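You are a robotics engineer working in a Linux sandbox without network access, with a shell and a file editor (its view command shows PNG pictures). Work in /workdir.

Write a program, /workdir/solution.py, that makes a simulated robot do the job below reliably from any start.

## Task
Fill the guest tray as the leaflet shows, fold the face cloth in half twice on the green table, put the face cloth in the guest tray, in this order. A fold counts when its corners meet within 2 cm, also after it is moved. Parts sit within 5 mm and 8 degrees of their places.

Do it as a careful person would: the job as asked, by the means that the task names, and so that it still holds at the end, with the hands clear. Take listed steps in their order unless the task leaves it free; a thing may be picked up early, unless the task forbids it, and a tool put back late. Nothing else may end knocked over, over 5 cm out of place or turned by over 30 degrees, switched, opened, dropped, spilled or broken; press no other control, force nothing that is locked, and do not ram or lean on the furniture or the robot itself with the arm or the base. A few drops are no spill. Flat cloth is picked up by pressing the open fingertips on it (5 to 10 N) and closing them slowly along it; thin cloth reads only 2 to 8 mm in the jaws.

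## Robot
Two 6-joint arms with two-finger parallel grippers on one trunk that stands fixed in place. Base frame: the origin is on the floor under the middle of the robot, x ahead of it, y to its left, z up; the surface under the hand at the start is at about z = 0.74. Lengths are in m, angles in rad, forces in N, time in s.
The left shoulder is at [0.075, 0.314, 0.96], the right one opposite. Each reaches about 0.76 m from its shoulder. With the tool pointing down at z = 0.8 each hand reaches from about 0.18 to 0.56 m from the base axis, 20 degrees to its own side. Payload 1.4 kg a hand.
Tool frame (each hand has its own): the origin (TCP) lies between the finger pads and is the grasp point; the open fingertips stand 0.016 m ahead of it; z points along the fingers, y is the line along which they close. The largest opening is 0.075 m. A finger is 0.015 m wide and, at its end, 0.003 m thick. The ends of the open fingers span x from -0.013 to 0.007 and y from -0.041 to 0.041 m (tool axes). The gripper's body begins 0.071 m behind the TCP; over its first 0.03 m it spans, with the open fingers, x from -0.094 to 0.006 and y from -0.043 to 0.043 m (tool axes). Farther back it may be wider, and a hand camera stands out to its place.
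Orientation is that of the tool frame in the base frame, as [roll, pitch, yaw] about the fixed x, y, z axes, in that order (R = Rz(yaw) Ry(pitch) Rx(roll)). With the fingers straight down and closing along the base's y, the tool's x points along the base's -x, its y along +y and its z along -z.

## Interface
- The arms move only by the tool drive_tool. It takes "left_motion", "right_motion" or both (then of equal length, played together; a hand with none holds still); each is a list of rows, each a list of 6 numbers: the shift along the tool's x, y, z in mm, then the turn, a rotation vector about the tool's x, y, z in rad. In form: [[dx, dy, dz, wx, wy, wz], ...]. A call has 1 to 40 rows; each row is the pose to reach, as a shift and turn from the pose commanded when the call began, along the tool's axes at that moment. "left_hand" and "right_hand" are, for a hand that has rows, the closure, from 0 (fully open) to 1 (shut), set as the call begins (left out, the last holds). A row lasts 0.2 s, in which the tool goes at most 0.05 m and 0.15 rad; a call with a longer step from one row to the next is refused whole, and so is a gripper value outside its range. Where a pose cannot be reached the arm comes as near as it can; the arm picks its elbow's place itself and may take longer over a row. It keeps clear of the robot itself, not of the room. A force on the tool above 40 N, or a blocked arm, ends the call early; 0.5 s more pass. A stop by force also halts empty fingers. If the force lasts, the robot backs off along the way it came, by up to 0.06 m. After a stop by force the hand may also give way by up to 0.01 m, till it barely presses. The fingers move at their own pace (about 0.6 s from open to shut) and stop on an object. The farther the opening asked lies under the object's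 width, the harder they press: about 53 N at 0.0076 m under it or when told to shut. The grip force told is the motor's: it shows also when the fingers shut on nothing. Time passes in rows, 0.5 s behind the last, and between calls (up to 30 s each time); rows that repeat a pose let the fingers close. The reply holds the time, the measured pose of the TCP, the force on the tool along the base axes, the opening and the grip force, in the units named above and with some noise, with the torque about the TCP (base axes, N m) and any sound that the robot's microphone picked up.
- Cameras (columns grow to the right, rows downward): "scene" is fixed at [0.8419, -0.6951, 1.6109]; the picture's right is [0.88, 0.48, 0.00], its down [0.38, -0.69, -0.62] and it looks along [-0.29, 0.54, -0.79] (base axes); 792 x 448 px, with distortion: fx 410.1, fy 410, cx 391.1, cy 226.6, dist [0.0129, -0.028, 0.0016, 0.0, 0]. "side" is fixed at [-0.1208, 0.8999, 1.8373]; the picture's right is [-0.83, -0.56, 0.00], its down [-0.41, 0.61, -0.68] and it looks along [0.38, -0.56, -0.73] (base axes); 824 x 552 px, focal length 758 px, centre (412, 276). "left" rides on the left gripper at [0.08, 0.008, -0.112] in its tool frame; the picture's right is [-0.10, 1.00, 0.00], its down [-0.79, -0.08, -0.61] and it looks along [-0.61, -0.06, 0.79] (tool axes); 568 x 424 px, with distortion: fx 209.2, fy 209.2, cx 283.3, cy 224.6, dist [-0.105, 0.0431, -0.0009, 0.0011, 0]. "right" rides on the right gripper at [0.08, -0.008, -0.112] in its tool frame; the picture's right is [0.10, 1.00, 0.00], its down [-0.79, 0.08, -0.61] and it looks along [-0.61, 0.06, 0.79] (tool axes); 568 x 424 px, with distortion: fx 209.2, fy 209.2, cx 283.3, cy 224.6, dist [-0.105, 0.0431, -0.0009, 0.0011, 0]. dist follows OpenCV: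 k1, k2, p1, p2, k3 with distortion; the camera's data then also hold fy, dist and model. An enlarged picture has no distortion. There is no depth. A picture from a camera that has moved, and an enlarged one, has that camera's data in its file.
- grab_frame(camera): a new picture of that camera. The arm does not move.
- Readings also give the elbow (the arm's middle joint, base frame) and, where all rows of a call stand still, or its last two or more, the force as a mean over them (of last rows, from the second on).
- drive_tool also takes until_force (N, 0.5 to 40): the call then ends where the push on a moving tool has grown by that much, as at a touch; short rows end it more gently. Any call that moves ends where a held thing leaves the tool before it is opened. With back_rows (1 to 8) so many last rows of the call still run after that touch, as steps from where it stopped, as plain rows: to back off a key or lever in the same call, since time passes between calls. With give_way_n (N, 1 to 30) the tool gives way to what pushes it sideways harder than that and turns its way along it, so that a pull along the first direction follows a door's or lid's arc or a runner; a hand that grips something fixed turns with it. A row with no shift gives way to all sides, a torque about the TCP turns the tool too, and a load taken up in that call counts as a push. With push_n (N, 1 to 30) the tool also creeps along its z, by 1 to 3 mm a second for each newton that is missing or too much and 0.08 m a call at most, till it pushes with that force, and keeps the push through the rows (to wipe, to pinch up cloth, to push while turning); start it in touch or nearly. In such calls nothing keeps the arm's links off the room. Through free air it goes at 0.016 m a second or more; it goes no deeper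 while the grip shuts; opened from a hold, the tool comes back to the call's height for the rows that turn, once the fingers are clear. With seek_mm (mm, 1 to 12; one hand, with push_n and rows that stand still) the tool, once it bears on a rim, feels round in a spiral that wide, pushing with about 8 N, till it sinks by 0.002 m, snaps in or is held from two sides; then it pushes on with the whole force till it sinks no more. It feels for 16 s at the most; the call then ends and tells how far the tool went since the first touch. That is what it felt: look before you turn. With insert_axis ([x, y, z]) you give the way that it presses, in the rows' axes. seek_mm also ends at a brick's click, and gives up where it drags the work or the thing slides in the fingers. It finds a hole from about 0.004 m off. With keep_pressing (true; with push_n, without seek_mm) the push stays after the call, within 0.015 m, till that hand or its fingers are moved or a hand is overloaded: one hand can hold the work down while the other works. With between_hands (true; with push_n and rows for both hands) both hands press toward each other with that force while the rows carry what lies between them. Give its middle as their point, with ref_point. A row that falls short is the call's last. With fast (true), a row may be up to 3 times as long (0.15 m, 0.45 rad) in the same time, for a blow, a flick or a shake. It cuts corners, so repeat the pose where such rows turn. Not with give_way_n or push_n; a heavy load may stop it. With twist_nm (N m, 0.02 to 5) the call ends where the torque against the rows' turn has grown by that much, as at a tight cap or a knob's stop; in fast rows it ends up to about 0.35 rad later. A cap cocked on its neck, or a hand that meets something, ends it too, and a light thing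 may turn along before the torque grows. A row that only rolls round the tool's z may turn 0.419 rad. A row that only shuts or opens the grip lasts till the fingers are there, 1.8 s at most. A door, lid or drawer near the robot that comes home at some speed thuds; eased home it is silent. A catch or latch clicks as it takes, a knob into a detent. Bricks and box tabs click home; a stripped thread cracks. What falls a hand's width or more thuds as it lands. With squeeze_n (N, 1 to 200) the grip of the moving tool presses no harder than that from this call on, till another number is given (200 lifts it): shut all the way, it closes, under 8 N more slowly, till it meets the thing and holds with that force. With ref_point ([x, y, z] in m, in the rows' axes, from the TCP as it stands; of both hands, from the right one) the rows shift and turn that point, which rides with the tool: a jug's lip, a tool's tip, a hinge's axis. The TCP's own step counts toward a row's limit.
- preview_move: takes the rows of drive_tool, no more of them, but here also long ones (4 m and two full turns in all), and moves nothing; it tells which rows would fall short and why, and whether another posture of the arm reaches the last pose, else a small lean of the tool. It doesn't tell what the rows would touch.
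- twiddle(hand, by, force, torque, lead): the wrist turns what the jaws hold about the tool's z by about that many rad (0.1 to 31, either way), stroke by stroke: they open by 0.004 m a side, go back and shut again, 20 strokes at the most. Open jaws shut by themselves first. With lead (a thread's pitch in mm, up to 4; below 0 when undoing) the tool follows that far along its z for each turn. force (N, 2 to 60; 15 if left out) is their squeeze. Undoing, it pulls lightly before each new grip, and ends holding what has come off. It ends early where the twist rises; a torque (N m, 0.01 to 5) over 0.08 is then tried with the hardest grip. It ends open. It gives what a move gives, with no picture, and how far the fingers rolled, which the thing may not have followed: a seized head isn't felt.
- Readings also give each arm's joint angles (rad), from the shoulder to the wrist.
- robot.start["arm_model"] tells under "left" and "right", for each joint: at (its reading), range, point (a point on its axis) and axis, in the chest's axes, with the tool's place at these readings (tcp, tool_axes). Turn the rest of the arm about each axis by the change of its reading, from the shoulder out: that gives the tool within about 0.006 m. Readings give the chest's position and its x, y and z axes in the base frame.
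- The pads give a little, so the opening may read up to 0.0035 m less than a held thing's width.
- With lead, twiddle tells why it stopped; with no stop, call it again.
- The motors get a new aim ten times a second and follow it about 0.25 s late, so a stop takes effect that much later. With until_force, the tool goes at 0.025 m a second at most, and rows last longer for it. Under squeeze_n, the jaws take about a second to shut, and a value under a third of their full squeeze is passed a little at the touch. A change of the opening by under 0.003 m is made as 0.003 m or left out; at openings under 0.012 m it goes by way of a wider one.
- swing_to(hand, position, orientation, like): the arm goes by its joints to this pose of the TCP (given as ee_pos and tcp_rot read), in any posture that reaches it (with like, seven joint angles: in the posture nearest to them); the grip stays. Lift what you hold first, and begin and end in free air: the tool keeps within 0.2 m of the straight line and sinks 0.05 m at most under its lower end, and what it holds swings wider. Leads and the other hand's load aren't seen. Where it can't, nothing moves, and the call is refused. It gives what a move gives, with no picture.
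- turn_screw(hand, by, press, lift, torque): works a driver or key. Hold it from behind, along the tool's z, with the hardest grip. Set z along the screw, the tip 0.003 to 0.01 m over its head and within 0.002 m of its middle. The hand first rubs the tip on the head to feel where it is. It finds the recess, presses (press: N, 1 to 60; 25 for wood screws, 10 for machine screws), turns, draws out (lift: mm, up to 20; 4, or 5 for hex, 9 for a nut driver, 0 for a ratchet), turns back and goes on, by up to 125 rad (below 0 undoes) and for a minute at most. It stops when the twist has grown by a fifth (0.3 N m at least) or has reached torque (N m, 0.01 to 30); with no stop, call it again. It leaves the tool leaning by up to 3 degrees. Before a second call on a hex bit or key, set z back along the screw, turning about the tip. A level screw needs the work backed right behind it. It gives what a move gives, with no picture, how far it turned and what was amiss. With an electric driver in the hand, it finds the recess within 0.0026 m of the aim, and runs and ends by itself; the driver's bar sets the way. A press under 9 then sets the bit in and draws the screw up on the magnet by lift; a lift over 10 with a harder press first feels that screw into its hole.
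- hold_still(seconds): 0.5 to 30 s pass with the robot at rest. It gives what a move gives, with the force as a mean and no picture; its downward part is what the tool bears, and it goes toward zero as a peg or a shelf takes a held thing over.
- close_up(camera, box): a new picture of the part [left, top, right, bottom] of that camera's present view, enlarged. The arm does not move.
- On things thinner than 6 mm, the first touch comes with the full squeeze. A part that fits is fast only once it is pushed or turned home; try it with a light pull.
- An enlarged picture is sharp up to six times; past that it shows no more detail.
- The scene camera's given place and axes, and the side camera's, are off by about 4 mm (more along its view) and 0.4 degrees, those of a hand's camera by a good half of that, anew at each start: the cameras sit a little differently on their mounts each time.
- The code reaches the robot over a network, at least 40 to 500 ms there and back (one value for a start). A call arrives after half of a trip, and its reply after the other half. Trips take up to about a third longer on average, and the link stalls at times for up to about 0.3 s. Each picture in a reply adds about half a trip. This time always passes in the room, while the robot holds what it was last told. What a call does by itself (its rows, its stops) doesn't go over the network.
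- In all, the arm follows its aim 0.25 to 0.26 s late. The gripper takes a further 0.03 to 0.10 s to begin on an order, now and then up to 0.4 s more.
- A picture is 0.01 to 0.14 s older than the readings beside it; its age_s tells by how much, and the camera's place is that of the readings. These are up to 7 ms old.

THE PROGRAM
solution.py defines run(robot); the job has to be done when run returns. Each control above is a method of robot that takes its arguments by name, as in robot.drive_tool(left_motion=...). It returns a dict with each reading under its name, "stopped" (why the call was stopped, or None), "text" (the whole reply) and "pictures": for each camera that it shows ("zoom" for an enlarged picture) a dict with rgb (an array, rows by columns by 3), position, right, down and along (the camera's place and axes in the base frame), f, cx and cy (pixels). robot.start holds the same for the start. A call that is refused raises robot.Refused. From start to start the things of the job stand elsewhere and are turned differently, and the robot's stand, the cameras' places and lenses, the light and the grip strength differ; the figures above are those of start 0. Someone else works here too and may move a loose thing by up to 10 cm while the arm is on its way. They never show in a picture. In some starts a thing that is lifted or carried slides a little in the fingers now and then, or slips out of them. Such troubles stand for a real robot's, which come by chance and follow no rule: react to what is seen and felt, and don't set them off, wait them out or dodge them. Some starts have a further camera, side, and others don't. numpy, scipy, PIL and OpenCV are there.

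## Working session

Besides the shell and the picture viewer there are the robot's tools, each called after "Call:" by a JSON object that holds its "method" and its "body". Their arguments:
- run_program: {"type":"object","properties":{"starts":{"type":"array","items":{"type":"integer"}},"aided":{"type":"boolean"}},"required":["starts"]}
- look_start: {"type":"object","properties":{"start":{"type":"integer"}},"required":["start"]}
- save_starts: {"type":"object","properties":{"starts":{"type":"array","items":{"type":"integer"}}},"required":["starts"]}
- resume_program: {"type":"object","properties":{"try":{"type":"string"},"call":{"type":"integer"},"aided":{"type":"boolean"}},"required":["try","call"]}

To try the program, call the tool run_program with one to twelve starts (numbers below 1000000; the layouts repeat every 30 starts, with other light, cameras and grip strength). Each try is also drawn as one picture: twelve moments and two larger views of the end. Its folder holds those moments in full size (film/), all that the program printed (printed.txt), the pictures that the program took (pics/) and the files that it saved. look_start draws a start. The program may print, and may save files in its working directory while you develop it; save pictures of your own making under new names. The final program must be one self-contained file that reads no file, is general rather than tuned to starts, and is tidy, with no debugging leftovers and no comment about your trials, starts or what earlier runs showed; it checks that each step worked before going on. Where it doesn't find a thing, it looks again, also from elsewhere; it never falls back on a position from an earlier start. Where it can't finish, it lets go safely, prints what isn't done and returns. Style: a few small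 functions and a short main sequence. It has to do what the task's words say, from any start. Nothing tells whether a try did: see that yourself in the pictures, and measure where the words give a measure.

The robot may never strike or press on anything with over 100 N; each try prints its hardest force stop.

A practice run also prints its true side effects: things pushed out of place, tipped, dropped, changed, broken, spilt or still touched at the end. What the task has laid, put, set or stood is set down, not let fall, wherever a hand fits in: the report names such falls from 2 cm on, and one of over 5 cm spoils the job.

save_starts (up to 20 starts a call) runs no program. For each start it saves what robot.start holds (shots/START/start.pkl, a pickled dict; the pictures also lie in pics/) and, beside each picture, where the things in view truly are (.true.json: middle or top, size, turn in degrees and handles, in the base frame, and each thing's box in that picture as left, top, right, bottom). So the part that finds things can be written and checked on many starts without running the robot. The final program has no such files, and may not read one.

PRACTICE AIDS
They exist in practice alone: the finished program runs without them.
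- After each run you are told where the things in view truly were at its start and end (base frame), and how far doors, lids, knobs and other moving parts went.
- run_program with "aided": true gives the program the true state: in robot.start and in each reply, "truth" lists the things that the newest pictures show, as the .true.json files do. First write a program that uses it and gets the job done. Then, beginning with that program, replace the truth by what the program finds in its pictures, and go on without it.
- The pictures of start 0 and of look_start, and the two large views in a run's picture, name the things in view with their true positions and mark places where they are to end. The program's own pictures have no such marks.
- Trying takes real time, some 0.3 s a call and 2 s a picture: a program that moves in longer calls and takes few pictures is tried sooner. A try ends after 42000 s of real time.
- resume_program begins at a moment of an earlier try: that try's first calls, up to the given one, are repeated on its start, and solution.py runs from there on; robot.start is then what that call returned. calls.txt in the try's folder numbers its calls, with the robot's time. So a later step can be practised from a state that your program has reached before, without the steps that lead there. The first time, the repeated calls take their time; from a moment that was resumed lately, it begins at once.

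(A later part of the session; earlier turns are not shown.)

```bash
cd /workdir && cat src/outline.py src/spread.py && cat src/devhead.py
```

```text
# ------------------------------------------------------- the cloth's outline

SIDE, CELL = 0.3, 0.002
CLOTH_LOOKOUTS = {"left": (0.25, 0.26, 0.98, 0, -0.1, 0), "right": (0.9, 0.32, 1.0, 0, 0.05, 0)}


def is_purple(c):
    blueness = c[..., 1] + 0.5 * np.minimum(c[..., 0], 0.3) - 0.1 * np.clip(c[..., 2], -1.5, 0.5)
    return ramp(blueness, 0.3, 0.54) * band(c[..., 0], 0.03, 0.1, 0.5, 0.65)


def cloth_outline(scene, shots, height):
    """The outline, anticlockwise, of what looks like cloth at this height in every shot that sees it."""
    spans = [np.arange(-size / 2 - 0.04, size / 2 + 0.04, CELL) for size in scene.table.size]
    cells = scene.table.world(at_level(np.stack(np.meshgrid(*spans), -1), height))
    votes = np.full(cells.shape[:2], 2.0, np.float32)
    for shot in shots:
        if shot.position[0] > scene.leaflet.place.value[0]:
            shot.hide(scene.leaflet.corners(), 0.008)
        pixels = shot.project(cells)
        votes = np.where(shot.open(pixels), np.minimum(votes, sample(shot.painted(is_purple), pixels)), votes)
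    mask = cv2.GaussianBlur(votes % 2, (0, 0), 1.0) > 0.5
    loops = cv2.findContours(mask.astype(np.uint8), cv2.RETR_EXTERNAL, cv2.CHAIN_APPROX_NONE)[0]
    if max(map(cv2.contourArea, loops), default=0) < 0.06 * (SIDE / CELL) ** 2:
        raise Trouble("the cloth is not found")
    loop = max(loops, key=cv2.contourArea)[::-1, 0]
    return along_loop(cells[loop[:, 1], loop[:, 0], :2], CELL)[0]


def see_cloth(scene, height=0.003):
    """The cloth's outline from the scene camera and from both hands."""
    rig = scene.rig
    make_way(scene)
    shots = [scene.overview()]
    rig.swing({arm: lookout(arm, *CLOTH_LOOKOUTS[arm.side]) for arm in rig.arms}, gaps={arm: 0.0 for arm in rig.arms})
    rig.rest()
    shots += [rig.look(arm) for arm in rig.arms]
    rig.swing({arm: arm.parked for arm in rig.arms})
    scene.find_tray_again(shots)
    scene.heap, scene.outline = None, cloth_outline(scene, shots, height)
    dev_outline(scene.outline, "seen")
    return scene.outline


def confirm_outline(scene, arm):
    """Make sure that a hand's camera finds cloth all along the inside of the last outline."""
    shot = scene.rig.look(arm)
    inside = scene.outline + 0.012 * leftwards(unit(np.roll(scene.outline, -5, 0) - np.roll(scene.outline, 5, 0)))
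    pixels = shot.project(at_level(inside, TABLE_Z + 0.004))
    if np.mean(is_table(shot.colours(pixels)) * shot.open(pixels)) > 0.15:
        raise Trouble("the cloth is not where it was")


def share_open(outline):
    return cv2.contourArea(outline.astype(np.float32)) / SIDE ** 2


def leftwards(way):
    return np.asarray(way)[..., 1::-1] * [-1, 1]


def angle_of(way):
    return np.arctan2(way[..., 1], way[..., 0])


def nearest(outline, point):
    return outline[np.linalg.norm(outline - point, axis=1).argmin()]


def quadrangle(outline):
    """Where the four straight sides of an outline meet, anticlockwise from the near right."""
    corners = cv2.boxPoints(cv2.minAreaRect(outline.astype(np.float32))).astype(float)
    normals = unit(leftwards(np.roll(corners, -1, 0) - corners))
    offsets = np.sum(normals * corners, 1)
    for width in (0.012, 0.006, 0.004):
        misses = outline @ normals.T - offsets
        for i in range(4):
            weights = (np.abs(misses).argmin(1) == i) / (1 + (misses[:, i] / width) ** 2) ** 2 + 1e-9
            normal = np.linalg.eigh(np.cov(outline.T, aweights=weights))[1][:, 0]
            if abs(normal @ normals[i]) > 0.9:
                normals[i] = normal * np.sign(normal @ normals[i])
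            offsets[i] = np.average(outline @ normals[i], weights=weights)
    corners = np.array([np.linalg.solve(normals[[i - 1, i]], offsets[[i - 1, i]]) for i in range(4)])
    return np.roll(corners, -corners.sum(1).argmin(), 0)


def side_lengths(corners):
    return np.linalg.norm(np.roll(corners, -1, 0) - corners, axis=1)


def shortfalls(outline, corners):
    """How far the outline stays from each corner."""
    return np.array([np.linalg.norm(nearest(outline, corner) - corner) for corner in corners])


def straight_edges(outline):
    """The ends of the outline's long straight stretches, and how much each end looks like a corner of the cloth."""
    def bend(reach):
        ahead, behind = (np.roll(outline, int(k * reach / CELL), 0) - outline for k in (-1, 1))
        return wrap(angle_of(ahead) - angle_of(-behind))
    wide, sharp = bend(0.05), bend(0.016)
    likeness = band(wide, 1.0, 1.4, 1.8, 2.3) * ramp(sharp, 0.7, 1.2)
    ends = np.flatnonzero((sharp + wide == ndimage.maximum_filter1d(sharp + wide, 25, mode="wrap")) & (sharp + wide > 0.7))
    ends = np.r_[ends, np.flatnonzero((wide == ndimage.minimum_filter1d(wide, 25, mode="wrap")) & (wide < -0.5))]
    for i, j in itertools.permutations(ends, 2):
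        stretch = np.roll(outline, -i, 0)[:(j - i) % len(outline) + 1]
        length = np.linalg.norm(stretch[-1] - stretch[0])
        bulge = np.abs((stretch - stretch[0]) @ leftwards(unit(stretch[-1] - stretch[0]))).max()
        if 0.22 < length < 0.37 and bulge < 0.008 + 0.04 * length:
            yield outline[[i, j]], likeness[[i, j]]


def sight_corner(scene, arm, guess, along, inward, height, least=0.5):
    """Where a hand's camera sees a corner of the cloth whose edges run the given ways."""
    shot = scene.rig.look(arm, at_level(guess + ring(0.08, 8), TABLE_Z))
    steps = np.stack(np.meshgrid(*[np.arange(-80, 81) / 1000] * 2), -1)
    grid = guess + steps @ [along, inward]
    pixels = shot.project(at_level(grid, TABLE_Z + height))
    votes = (2 * sample(shot.painted(is_purple), pixels) - 1) * shot.open(pixels)
    depth = steps[50:-50, 50:-50].min(-1)
    pattern = np.sign(depth) * (np.abs(depth) < 0.0075)
    scores = cv2.filter2D(votes, -1, pattern / np.abs(pattern).sum(), borderType=cv2.BORDER_CONSTANT)
    corner = grid.reshape(-1, 2)[scores.argmax()]
    log("corner", guess, corner, scores.max(), dev_cloth())
    dev_note("corner")
    if scores.max() < least:
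        raise Trouble("a corner of the cloth is not seen")
    return corner


# ------------------------------------------------------- spreading the cloth

NIP_GAP, BITE = 0.045, 0.035
# How far ahead of the work place and how high the hands go while they lay a hanging cloth down.
LAY_OUTWARDS = np.array([(-0.02, 0.33), (0.01, 0.265), (0.09, 0.19), (0.18, 0.11), (0.23, 0.065), (0.275, 0.025), (0.3, 0.009)])
LAY_INWARDS = np.array([(0.36, 0.33), (0.33, 0.265), (0.25, 0.19), (0.16, 0.11), (0.11, 0.065), (0.065, 0.025), (0.03, 0.009)])


def work_place(scene, wanted=0.12):
    """The middle of the near edge of a free square beside the tray, as far to the left as wanted if there is room."""
    near, left = scene.table.place.value[:2] + Table.size * [-0.5, 0.5]
    beside = scene.tray.world(Tray.corners)[:, 1].max() + 0.045 + SIDE / 2
    return np.array([max(near + 0.015, 0.26), max(beside, min(wanted, left - 0.05 - SIDE / 2))])


def corner_nips(scene, arm, corner, along, inward):
    """The rating, the tool's pose, the closing shift and the point that is held, for each way to pinch a corner."""
    diagonal = unit(along + inward)
    for across, merit in ((diagonal, 0.5), (along, 0), (inward, 0)):
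        held = corner + BITE * unit(across + diagonal)
        for rating, pose in footings(scene, arm, held - across * NIP_GAP / 2, across, NIP_GAP):
            yield rating + merit, pose, across * 0.4 * NIP_GAP, held


def laying_ways(scene, nips, span, place, course, lean):
    """The poses that take two pinched points up, square them to the robot and lay the cloth down behind them."""
    left, right = (nips[arm][3] for arm in scene.rig.arms)
    swerve = wrap(np.pi / 2 - angle_of(left - right))
    stages = [(1, place + [ahead, 0], height) for ahead, height in course]
    stages = [(share, stages[0][1], height) for share, height in ((0, 0.1), (0.25, 0.22), (0.5, 0.29), (0.75, 0.33))] + stages
    ways = {}
    for arm, (_, pose, shift, _) in nips.items():
        ways[arm] = [lifted(shifted(pose, shift), 0.03)]
        for share, goal, height in stages:
            half = SIDES[arm.side] * (share * span * unit(left - right) + (1 - share) * (left - right)) / 2
            spot = share * goal + (1 - share) * (left + right) / 2 + turn(2, share * swerve)[:2, :2] @ half
            ways[arm].append(reaching(arm, spot, height, heading_of(arm, pose) + share * swerve, lean))
    return ways


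def plan_laying(scene, ends, place, courses, whole=False):
    """The poses and shifts that pinch the ends of an edge and the ways on along the course for a near or a far edge, or None."""
    along = unit(ends[1] - ends[0])
    options = []
    for arms in (scene.rig.arms, scene.rig.arms[::-1]):
        swerve = wrap(-SIDES[arms[0].side] * np.pi / 2 - angle_of(along))
        choices = [list(corner_nips(scene, arm, end, sign * along, leftwards(along)))
                   for arm, end, sign in zip(arms, ends, (1, -1))] if abs(swerve) < 2.1 else [[]]
        for pair in itertools.product(*choices):
            twists = [abs(heading_of(arm, n[1]) + swerve - arm.bearing(place + [0.15, 0])) for arm, n in zip(arms, pair)]
            rating = pair[0][0] + pair[1][0] - np.sum(ramp(np.array(twists), 1.4, 3)) * 2
            options.append((rating, dict(zip(arms, pair)), courses[arms[0] is scene.rig.right]))
    options = (option for option in sorted(options, key=first, reverse=True)
               if is_free(scene, {arm: [n[1], lifted(n[1], HOVER)] for arm, n in option[1].items()}))
    for _, nips, course in itertools.islice(options, 25):
        span = np.linalg.norm(np.subtract(*[n[3] for n in nips.values()]))
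        span += SIDE - 0.004 - np.linalg.norm(ends[1] - ends[0]) if whole else 0
        for lean in (0, 0.4, 0.8):
            with contextlib.suppress(Trouble):
                ways = laying_ways(scene, nips, span, place, course, lean)
                if is_free(scene, ways):
                    log("laying", ends, course[0], "span", span, lean, [(arm.side, n[0], n[2]) for arm, n in nips.items()])
                    return {arm: n[1] for arm, n in nips.items()}, {arm: n[2] for arm, n in nips.items()}, ways
    return None


def lay_by_edge(scene, outline, known, last, turn_over):
    """Lift the cloth by a long straight stretch, best an edge of its own, and lay it down; gives where it was let go."""
    rated = []
    for ends, likeness in straight_edges(outline):
        length = np.linalg.norm(ends[1] - ends[0])
        likeness = np.maximum(likeness, [0.7 * any(np.linalg.norm(end - corner) < 0.05 for corner in known) for end in ends])
        again = len(last) == 2 and shortfalls(ends, last).max() < 0.07
        whole = abs(length - SIDE + 0.012) < 0.025 and likeness.min() > 0.3
        rated.append((likeness.sum() + whole - 5 * abs(length - SIDE) - 3 * again, ends, whole))
    log("edges", [(r, e) for r, e, _ in sorted(rated, key=first, reverse=True)[:3]])
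    for rating, ends, whole in sorted(rated, key=first, reverse=True)[:3]:
        plan = rating > 0 and plan_laying(scene, ends, work_place(scene), (LAY_INWARDS, LAY_OUTWARDS)[::-1 if turn_over else 1], whole)
        if plan:
            dev_mark(ends)
            poses, shifts, ways = plan
            hover(scene, poses, NIP_GAP)
            nip(scene, poses, shifts)
            carry(scene, ways)
            release(scene, scene.rig.arms)
            return [tips(way[-1])[:2] for way in ways.values()]
    return None


def lay_by_tip(scene, outline, middle, depth):
    """Hang the cloth from an outlying point and lay it down with its lowest corner trailing; gives where it was let go."""
    arm = scene.rig.left
    end = np.minimum(work_place(scene) + [0.14, 0.26], [1, scene.table.place.value[1] + Table.size[1] / 2 - 0.07])
    start = end - [0, 0.42]
    for tip, _ in peaks(outline, np.linalg.norm(outline - middle, axis=1), 8, 0.05):
        inward = unit(outline.mean(0) - tip)
        sides = unit(inward - leftwards(inward)), unit(inward + leftwards(inward))
        for _, pose, shift, held in sorted(corner_nips(scene, arm, tip + depth * inward, *sides), key=first, reverse=True)[:6]:
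            stages = [(held, 0.1), ((held + start) / 2, 0.33), (start, 0.43)]
            stages += [(start + share * (end - start), height) for share, height in ((0.2, 0.34), (0.55, 0.18), (0.9, 0.03), (1, 0.012))]
            roll = heading_of(arm, pose) - arm.bearing(held)
            try:
                way = [reaching(arm, spot, height, arm.bearing(spot) + roll) for spot, height in stages]
            except Trouble:
                continue
            if is_free(scene, {arm: [lifted(pose, 0.03), *way]}):
                dev_mark([tip])
                hover(scene, {arm: pose}, NIP_GAP)
                nip(scene, {arm: pose}, {arm: shift})
                carry(scene, {arm: way}, 0.18)
                release(scene, [arm])
                return [end]
    raise Trouble("the cloth is out of reach")


def spread(scene):
    """Lay the cloth out flat; gives its corners."""
    last, known, best, idle, smoothed, misses = [], [], 0, 0, 0, 0
    for _ in range(16):
        outline = see_cloth(scene)
        square, share = quadrangle(outline), share_open(outline)
        short = shortfalls(outline, square)
        squarish = np.abs(side_lengths(square) - SIDE).max() < 0.025 and share > 0.85
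        log("open", share, side_lengths(square), short)
        if squarish and short.max() < 0.011:
            return square
        try:
            if squarish and short.max() < 0.05 and smoothed < 3:
                smoothed += 1
                corner = square[short.argmax()]
                way = unit(corner - nearest(outline, corner))
                dev_mark([corner - way * (2 * short.max() + 0.015), corner])
                smooth_out(scene, corner - way * (2 * short.max() + 0.015), way)
                continue
            best, idle = (share, 0) if share > best + 0.04 else (best, idle + 1)
            if len(last) == 1:
                known = known + [outline[np.linalg.norm(outline - last[0], axis=1).argmax()]]
            laid = last and idle < 3 and lay_by_edge(scene, outline, known, last, smoothed > 1)
            if not laid:
                laid, best = lay_by_tip(scene, outline, np.mean(last or outline, 0), 0.012 * (misses % 4)), 0
            last, known, smoothed, misses = laid, laid if last else [], 0, 0
        except Trouble as trouble:
            log("TROUBLE", trouble)
            let_go(scene)
            last, known, misses = [], [], misses + 1
    raise Trouble("the cloth does not come to lie flat")
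import pickle, time, os, traceback
DEV = dict(shots=[], t0=time.time(), calls=0, t=0, truth=None, file=None)
def fmt(a):
    if isinstance(a, (np.ndarray, np.floating, float)): return str(np.round(np.asarray(a, float), 4).tolist())
    if isinstance(a, (list, tuple)): return '[' + ', '.join(map(fmt, a)) + ']'
    return str(a)
def log(*a):
    s = ' '.join(map(fmt, a))
    if DEV['file']: print(f"[c{DEV['calls']} t{DEV['t']:.0f} p{len(DEV['shots'])-1}]", s, file=DEV['file'], flush=True)
    elif DEV.get('say'): print(s)
def keep(shot):
    if DEV['file']: shot.truth = DEV['truth']; shot.call = DEV['calls']; DEV['shots'].append(shot)
    if len(DEV['shots']) > 30: DEV['shots'][-31] = packed(DEV['shots'][-31])
def packed(s):
    return s if isinstance(s, dict) else dict(rgb=cv2.imencode('.jpg', s.rgb, [cv2.IMWRITE_JPEG_QUALITY, 97, cv2.IMWRITE_JPEG_SAMPLING_FACTOR, cv2.IMWRITE_JPEG_SAMPLING_FACTOR_444])[1] if str(getattr(s, 'note', ''))[:1] != 'C' else cv2.imencode('.png', s.rgb)[1], position=s.position, axes=s.axes, focal=s.focal, centre=s.centre, dist=s.dist, tint=s.tint,
              hidden=cv2.imencode('.png', s.hidden)[1], cam=s.arm.side if s.arm else 'scene', q=s.q, truth=s.truth, call=s.call, note=getattr(s, 'note', None),
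              hands=getattr(s, 'hands', None))
def dev_mem():
    import resource
    return resource.getrusage(resource.RUSAGE_SELF).ru_maxrss // 1024
class Spy:
    def __init__(s, robot):
        s.r = robot; s.start = robot.start; s.Refused = robot.Refused; DEV['truth'] = robot.start.get('truth'); DEV['file'] = open('log.txt', 'w')
    def __getattr__(s, name):
        def call(**k):
            DEV['calls'] += 1
            o = getattr(s.r, name)(**k)
            DEV['t'] = o.get('t', DEV['t']); DEV['truth'] = o.get('truth', DEV['truth']); DEV['last'] = o
            for line in o['text'].split('\n'):
                if not line.startswith(('left', 'right', 'chest', 't:', 'taken')) and 'times' not in line: log('  >>', line)
            return o
        return call
def true_things():
    T = {}
    for t in DEV['truth'] or []:
        n = t['name'].split()[-1]
        if 'centre' in t and 'cheese' not in t['name']: T[{'tube': 'balm'}.get(n, n)] = t
    return T
def dump(extra=None):
    S = [packed(s) for s in DEV['shots']]
    pickle.dump(dict(shots=S, extra=extra), open('shots.pkl', 'wb'))
    log('real time', round(time.time() - DEV['t0']), 'cpu', round(time.process_time()), 'MB', dev_mem())

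def dev_pose(t):
    return np.array(t['centre']), t['tilt']
def dev_true(part):
    t = true_things().get(part.name)
    return t and [((np.array(t['centre']) - part.world([0, 0, max(t['size'][2], part.height) / 2 if part.name == 'candle' else part.height / 2])) * 1000).round(1), t['tilt']]
def dev_offset(scene, part):
    T = true_things(); t, y = T.get(part.name), T.get('tray')
    if not t or not y: return None
    seat = np.array(y['centre']) + turn(2, scene.tray.place.value[2]) @ [*Tray.pockets[part.name if part.name != 'soap' else 'dish'][:2], 0]
    return [((np.array(t['centre']) - seat)[:2] * 1000).round(1), 'foot', round((t['foot_top_z'][0] - .74) * 1000), 'tilt', t['tilt']]

def dev_save(scene, name='state.pkl'):
    rig = scene.rig
    D = dict(table=scene.table.place.value, tray=scene.tray.place.value, leaflet=scene.leaflet.place.value, scene_error=rig.scene_error.value,
             tints={(k.side if k else 'scene'): v for k, v in rig.tints.items()}, lenses={k: {a: b for a, b in v.__dict__.items() if a != 'rgb'} for k, v in rig.lenses.items()},
             parts=[(p.frame and p.pose(), p.stowed) for p in scene.parts], calls=DEV['calls'],
             arms=[dict(offsets=a.offsets.value, stand=a.stand.value, mount=a.mount.value, **{k: getattr(a, k) for k in ('way', 'trim', 'goal', 'sent', 'parked', 'eye', 'limits', 'base', 'side')}) for a in rig.arms])
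    pickle.dump(D, open(name, 'wb')); log('SAVED', name, DEV['calls'])
def dev_load(robot, D):
    rig = Rig.__new__(Rig); rig.robot = robot; rig.arms = []
    for d in D['arms']:
        a = Arm.__new__(Arm); a.__dict__.update(d); a.load = a.hold = a.adrift = None
        for k in ('offsets', 'stand', 'mount'): setattr(a, k, Unknown(d[k], 0.001))
        a.read(robot.start); a.parked_bulk = a.bulk(a.parked); rig.arms.append(a)
    rig.left, rig.right = rig.arms; rig.scene_error = Unknown(D['scene_error'], 0.001)
    rig.tints = {getattr(rig, k, None): v for k, v in D['tints'].items()}; rig.lenses = {}
    for k, v in D['lenses'].items(): rig.lenses[k] = View.__new__(View); rig.lenses[k].__dict__.update(v)
    scene = Scene(rig, Table(D['table']), Tray(D['tray']), Leaflet(D['leaflet'])); rig.screen = scene.leaflet
    for p, (pose, stowed) in zip(scene.parts, D['parts']):
        p.stowed = stowed
        if pose: p.put(*pose)
    DEV['calls'] = D['calls']; DEV['scene'] = scene
    return scene
def dev_cloth():
    c = true_things().get('cloth')
    return c and [(np.array(c['own_corners']) * 1000 - [0, 0, 740]).round().astype(int).tolist(), c['lies_open']]
def dev_outline(outline, note):
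    if DEV['file']:
        DEV['shots'][-1].note = note; DEV['shots'][-1].hands = DEV['outline'] = dict(outline=outline, marks=[]); log(note, dev_cloth())
def dev_mark(points):
    if DEV['file']: DEV['outline']['marks'] = np.array(points)
def dev_note(note, more=None):
    if DEV['file']: DEV['shots'][-1].note = note; DEV['shots'][-1].hands = more
def dev_why(*a):
    DEV['why'] = fmt(a)
    if DEV.get('whys'): log('why', *a)
def dev_zoom(scene, note, r=0.11):
    c = true_things().get('cloth')
    if DEV['file'] and c:
        at = tips(min(scene.rig.arms, key=lambda a: a.pose()[0][2]).pose()) if note in ('held', 'carried') else at_level(c['centre'], .75)
        scene.rig.look(None, at + block([-r, -r, -.01], [r, r, 0], 1)).note = note
        log(note, dev_cloth(), [((tips(a.pose()) * 1000).round(), a.gap) for a in scene.rig.arms if a.pose()[0][2] < .95])
def dev_parked_zoom(scene, note):
    make_way(scene); dev_zoom(scene, note, .16 if note == 'FOLD1' else .12)

class Enough(Exception): pass
def dev_accept(scene):
    log('ACCEPT', [dev_offset(scene, p) for p in scene.parts])
    if DEV.get('never'): raise Trouble('again')
```

```bash
cd /workdir && cp -r src exp/src_ctx12a && cat f13.py && python3 f13.py '068_*' 2>&1 | tail -32; cat f10.py
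```

```text
from f10 import *
E=[]
for a in parse('066_* 068_*'):
    if len(a.get('C0',[])) and len(a.get('lower',[]))==2:
        F=a['F1']; D=a['C0']; top=D[-1]
        # offset of the measuring frame from the corner seen on top
        k=min((0,1),key=lambda k:-F[k,2]-(1e-3*-F[k,:2].sum())); o=top[:2]-F[k,:2]
        e=a['lower'][1]-o-F[1-k,:2]; E.append(e)
        print(a['id'],'L1-L2',S(F[1-k]-F[k]),'pred err',S(e),'z',S(D[:,2]),'gap2',a['scoop'][2:3],'P',a.get('FOLD2') is not None and round(span(a['FOLD2']))) if np.linalg.norm(e)>6 or span(F[:2])>13 or 'FOLD2' in a and span(a['FOLD2'])>30 else 0
E=np.array(E); print(len(E),np.median(E,0),1.48*np.median(abs(E-np.median(E,0)),0))
print(sorted(a['scoop'][2] for a in parse('066_* 068_*') if len(a['scoop'])>2))
for a in parse('059_* 061_* 062_* 064_* 065_* 066_* 068_*'):
    if 'FOLD2' in a and span(a['FOLD2'])>33 and len(a['Q'])>1: print(a['id'],S(local(a['Q'][1],a['FOLD2'])(a['FOLD2'])),S(a['F1'][2]-a['F1'][3]),a['scoop'][2:3], round(span(a['C2'])) if len(a.get('C2',[])) else '')
068_44 c1150 L1-L2 [-15,-1,-6] pred err [11,3] z [4] gap2 [6.1] P 23
068_44 c1342 L1-L2 [-2,2,-7] pred err [-11,-3] z [16,5,11] gap2 [6.7] P 15
068_44 c2039 L1-L2 [-7,2,-8] pred err [-6,-2] z [12,18,15,22] gap2 [8.6] P 13
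068_44 c2383 L1-L2 [4,7,-9] pred err [-4,-5] z [19,14] gap2 [6.9] P 11
068_46 c260 L1-L2 [-4,8,-5] pred err [7,-11] z [16,7,12] gap2 [8.5] P 17
068_46 c623 L1-L2 [4,5,-14] pred err [-1,-2] z [19,16] gap2 [6.5] P 36
068_46 c1113 L1-L2 [18,3,0] pred err [-7,0] z [4] gap2 [10.9] P 38
068_46 c1377 L1-L2 [-4,3,-7] pred err [4,-8] z [20,7,15,13] gap2 [8.2] P 20
068_46 c2266 L1-L2 [-10,6,-15] pred err [0,-2] z [17,8,22] gap2 [8.2] P 52
068_50 c1073 L1-L2 [-8,-1,-19] pred err [8,1] z [19,5] gap2 [10.4] P 19
068_52 c350 L1-L2 [-6,7,-5] pred err [7,-6] z [15,12,4] gap2 [6.5] P 16
068_52 c669 L1-L2 [9,2,-19] pred err [-9,1] z [25,22] gap2 [5.4] P 62
068_52 c2249 L1-L2 [3,3,-13] pred err [-7,0] z [19,15] gap2 [9.2] P 20
068_52 c2549 L1-L2 [0,2,-12] pred err [-8,-2] z [16,11] gap2 [6.5] P 17
068_58 c243 L1-L2 [-21,-6,-1] pred err [6,6] z [9,18] gap2 [12.3] P 30
068_58 c447 L1-L2 [-10,6,-12] pred err [8,-10] z [10,19,6] gap2 [9.7] P 13
068_58 c988 L1-L2 [-14,5,-15] pred err [0,0] z [8,19] gap2 [7.7] P 14
068_58 c1563 L1-L2 [21,2,-10] pred err [-7,1] z [15,9] gap2 [7.7] P 26
068_58 c2211 L1-L2 [-5,4,-7] pred err [1,-7] z [15,20,7] gap2 [8.4] P 13
86 [-3.4 -1.5] [6.1 2.2]
[5.4, 5.9, 6.1, 6.1, 6.3, 6.3, 6.5, 6.5, 6.5, 6.5, 6.5, 6.5, 6.5, 6.5, 6.5, 6.5, 6.7, 6.7, 6.8, 6.8, 6.9, 7.0, 7.0, 7.2, 7.2, 7.3, 7.5, 7.5, 7.7, 7.7, 7.7, 7.8, 7.9, 7.9, 8.1, 8.1, 8.1, 8.1, 8.1, 8.2, 8.2, 8.4, 8.5, 8.5, 8.6, 8.6, 8.6, 8.7, 8.8, 9.2, 9.2, 9.3, 9.5, 9.7, 9.9, 10.1, 10.1, 10.2, 10.2, 10.4, 10.5, 10.5, 10.8, 10.8, 10.8, 10.8, 10.9, 10.9, 11.1, 11.2, 11.2, 11.2, 11.4, 11.7, 11.7, 11.9, 12.1, 12.2, 12.3]
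059_21 c271 [[-143,-128,3],[-143,-135,10],[-113,-143,10],[-132,-151,38]] [-22,-14,0] [7.0] 
059_3 c544 [[-130,-136,3],[-143,-141,3],[-160,-156,12],[-130,-155,18]] [-27,-15,0] [9.2] 
061_28 c345 [[-144,-156,3],[-140,-164,6],[-129,-153,22],[-128,-126,21]] [-11,-14,2] [12.0] 40
061_8 c313 [[-131,-186,3],[-110,-185,26],[-118,-159,28],[-191,-69,0]] [-7,-19,2] [12.9] 
066_31 c1435 [[-128,-157,3],[-164,-154,3],[-151,-157,17],[-128,-133,22]] [-22,-5,0] [7.2] 
066_33 c534 [[-139,-149,5],[-140,-155,12],[-103,-154,21],[-139,-147,17]] [-10,-14,-3] [6.5] 
066_43 c1113 [[-143,-137,5],[-139,-143,6],[-107,-158,23],[-98,-131,48]] [-20,-9,2] [7.7] 
068_46 c623 [[-130,-141,3],[-133,-146,17],[-97,-140,20],[-121,-136,19]] [-17,-12,0] [6.5] 36
068_46 c1113 [[-137,-141,3],[-115,-135,3],[-134,-136,18],[-150,-149,7]] [14,8,5] [10.9] 20
068_46 c2266 [[-134,-140,3],[-124,-147,15],[-84,-126,14],[-127,-143,38]] [-5,-15,8] [8.2] 26
068_52 c669 [[-134,-144,3],[-145,-146,21],[-101,-103,13],[-135,-131,16]] [-13,-11,4] [5.4] 19
from att import *
import collections
def local(Q,C):
    i=np.linalg.norm(Q-np.median(C[:,:2],0),axis=1).argmin(); Q=np.roll(Q,-i,0)
    x=unit(Q[2]-Q[3]); y=unit(Q[2]-Q[1]); x=unit(x+np.array([y[1],-y[0]])); y=np.array([-x[1],x[0]])
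    return lambda C:np.c_[(C[:,:2]-(Q[1]+Q[2])/2)@x,(C[:,:2]-(Q[2]+Q[3])/2)@y,C[:,2]]
def quad(r): return np.array(eval(re.search(r'\[\[.*?\]\]',r).group(0)))*1000
def parse(pats):
  A=[]
  for d in sorted(sum([glob.glob(f'/workdir/runs/{a}') for a in pats.split()],[])):
    a=None
    for l in open(d+'/log.txt'):
        m=re.match(r'\[c(\d+) t(\d+) p(-?\d+)\] (\S+)(.*)',l)
        if not m: continue
        tag,rest=m[4],m[5]
        if tag=='FLAT': a=dict(id=d.split('/')[-1].replace('_start','_')+' c'+m[1],Q=[],scoop=[],run=d); A.append(a)
        elif not a or 'end' in a: continue
        elif tag=='TROUBLE': a['end']=rest.strip()
        elif tag=='FOLD1':
            C=cl(l); o=np.argsort(C[:,1]); r,lf=o[:2],o[2:]
            L1,L4=min([(C[i,2]+C[j,2],i,j) for i in r for j in lf if (i-j)%2==1] or [(0,r[0],lf[0])])[1:]; a['order']=[L1,r.sum()-L1,lf.sum()-L4,L4]; a['F1']=C[a['order']]
        elif tag in('FOLD2','LAID','carried'): a[tag]=cl(l)[a['order']]; a[tag+'c']=int(m[1])
        elif tag=='held' and 'carried' in a: a['down']=cl(l)[a['order']]
        elif tag=='folded': a['Q'].append(quad(rest))
        elif tag=='scoop': a['scoop'].append(float(rest.split()[0]))
        elif tag=='FACTORS': a['f']=eval(rest); a['fc']=int(m[1])
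        elif tag=='ACCEPT': a['accept']=1
        elif tag=='lower': a.setdefault('lower',[]).append(np.array(eval(rest.split(None,1)[1]))*1000)
        elif tag=='slide2': a['slide']=np.array(eval(rest))*1000
        elif re.fullmatch(r'C\d',tag): a[tag]=np.array(eval(rest.split(None,2)[2]),float).reshape(-1,3)-[0,0,740]; a[tag+'c']=int(m[1])
  return A
S=lambda x:str(np.round(x).astype(int).tolist()).replace(' ','')
if __name__=='__main__':
  A=[a for a in parse(sys.argv[1]) if 'LAID' in a and len(a['Q'])>2]
  for a in A:
    b,c=local(a['Q'][1],a['FOLD2'])(a['FOLD2']),local(a['Q'][2],a['LAID'])(a['LAID']); d=(c-b)[:,:2]; a['top']=d[2:].mean(0); d=d-a['top']; a['d']=np.r_[d[:2],[d[3]-d[2]]]; a['drift']=span(d)
  for a in sorted(A,key=lambda a:list(a.get('f',{}).values())):
    print(a['id'],*a.get('f',{}).values(),'g%.0f %.0f>%.0f d%.0f'%(a['scoop'][-1],span(a['FOLD2']),span(a['LAID']),a['drift']),S(a['d']),S(a['top']))
  for k in A[0].get('f',{}):
    for v in sorted({a['f'][k] for a in A}):
        B=[a for a in A if a['f'][k]==v]; D=np.array([a['d'] for a in B]); print(k,v,len(B),'drift',S(np.percentile([a['drift'] for a in B],[25,50,75,90])),'med',S(np.median(D,0)),'mad',S(1.48*np.median(abs(D-np.median(D,0)),0)),'ok %.2f'%np.mean([span(a['LAID'])<=20 for a in B]))
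```

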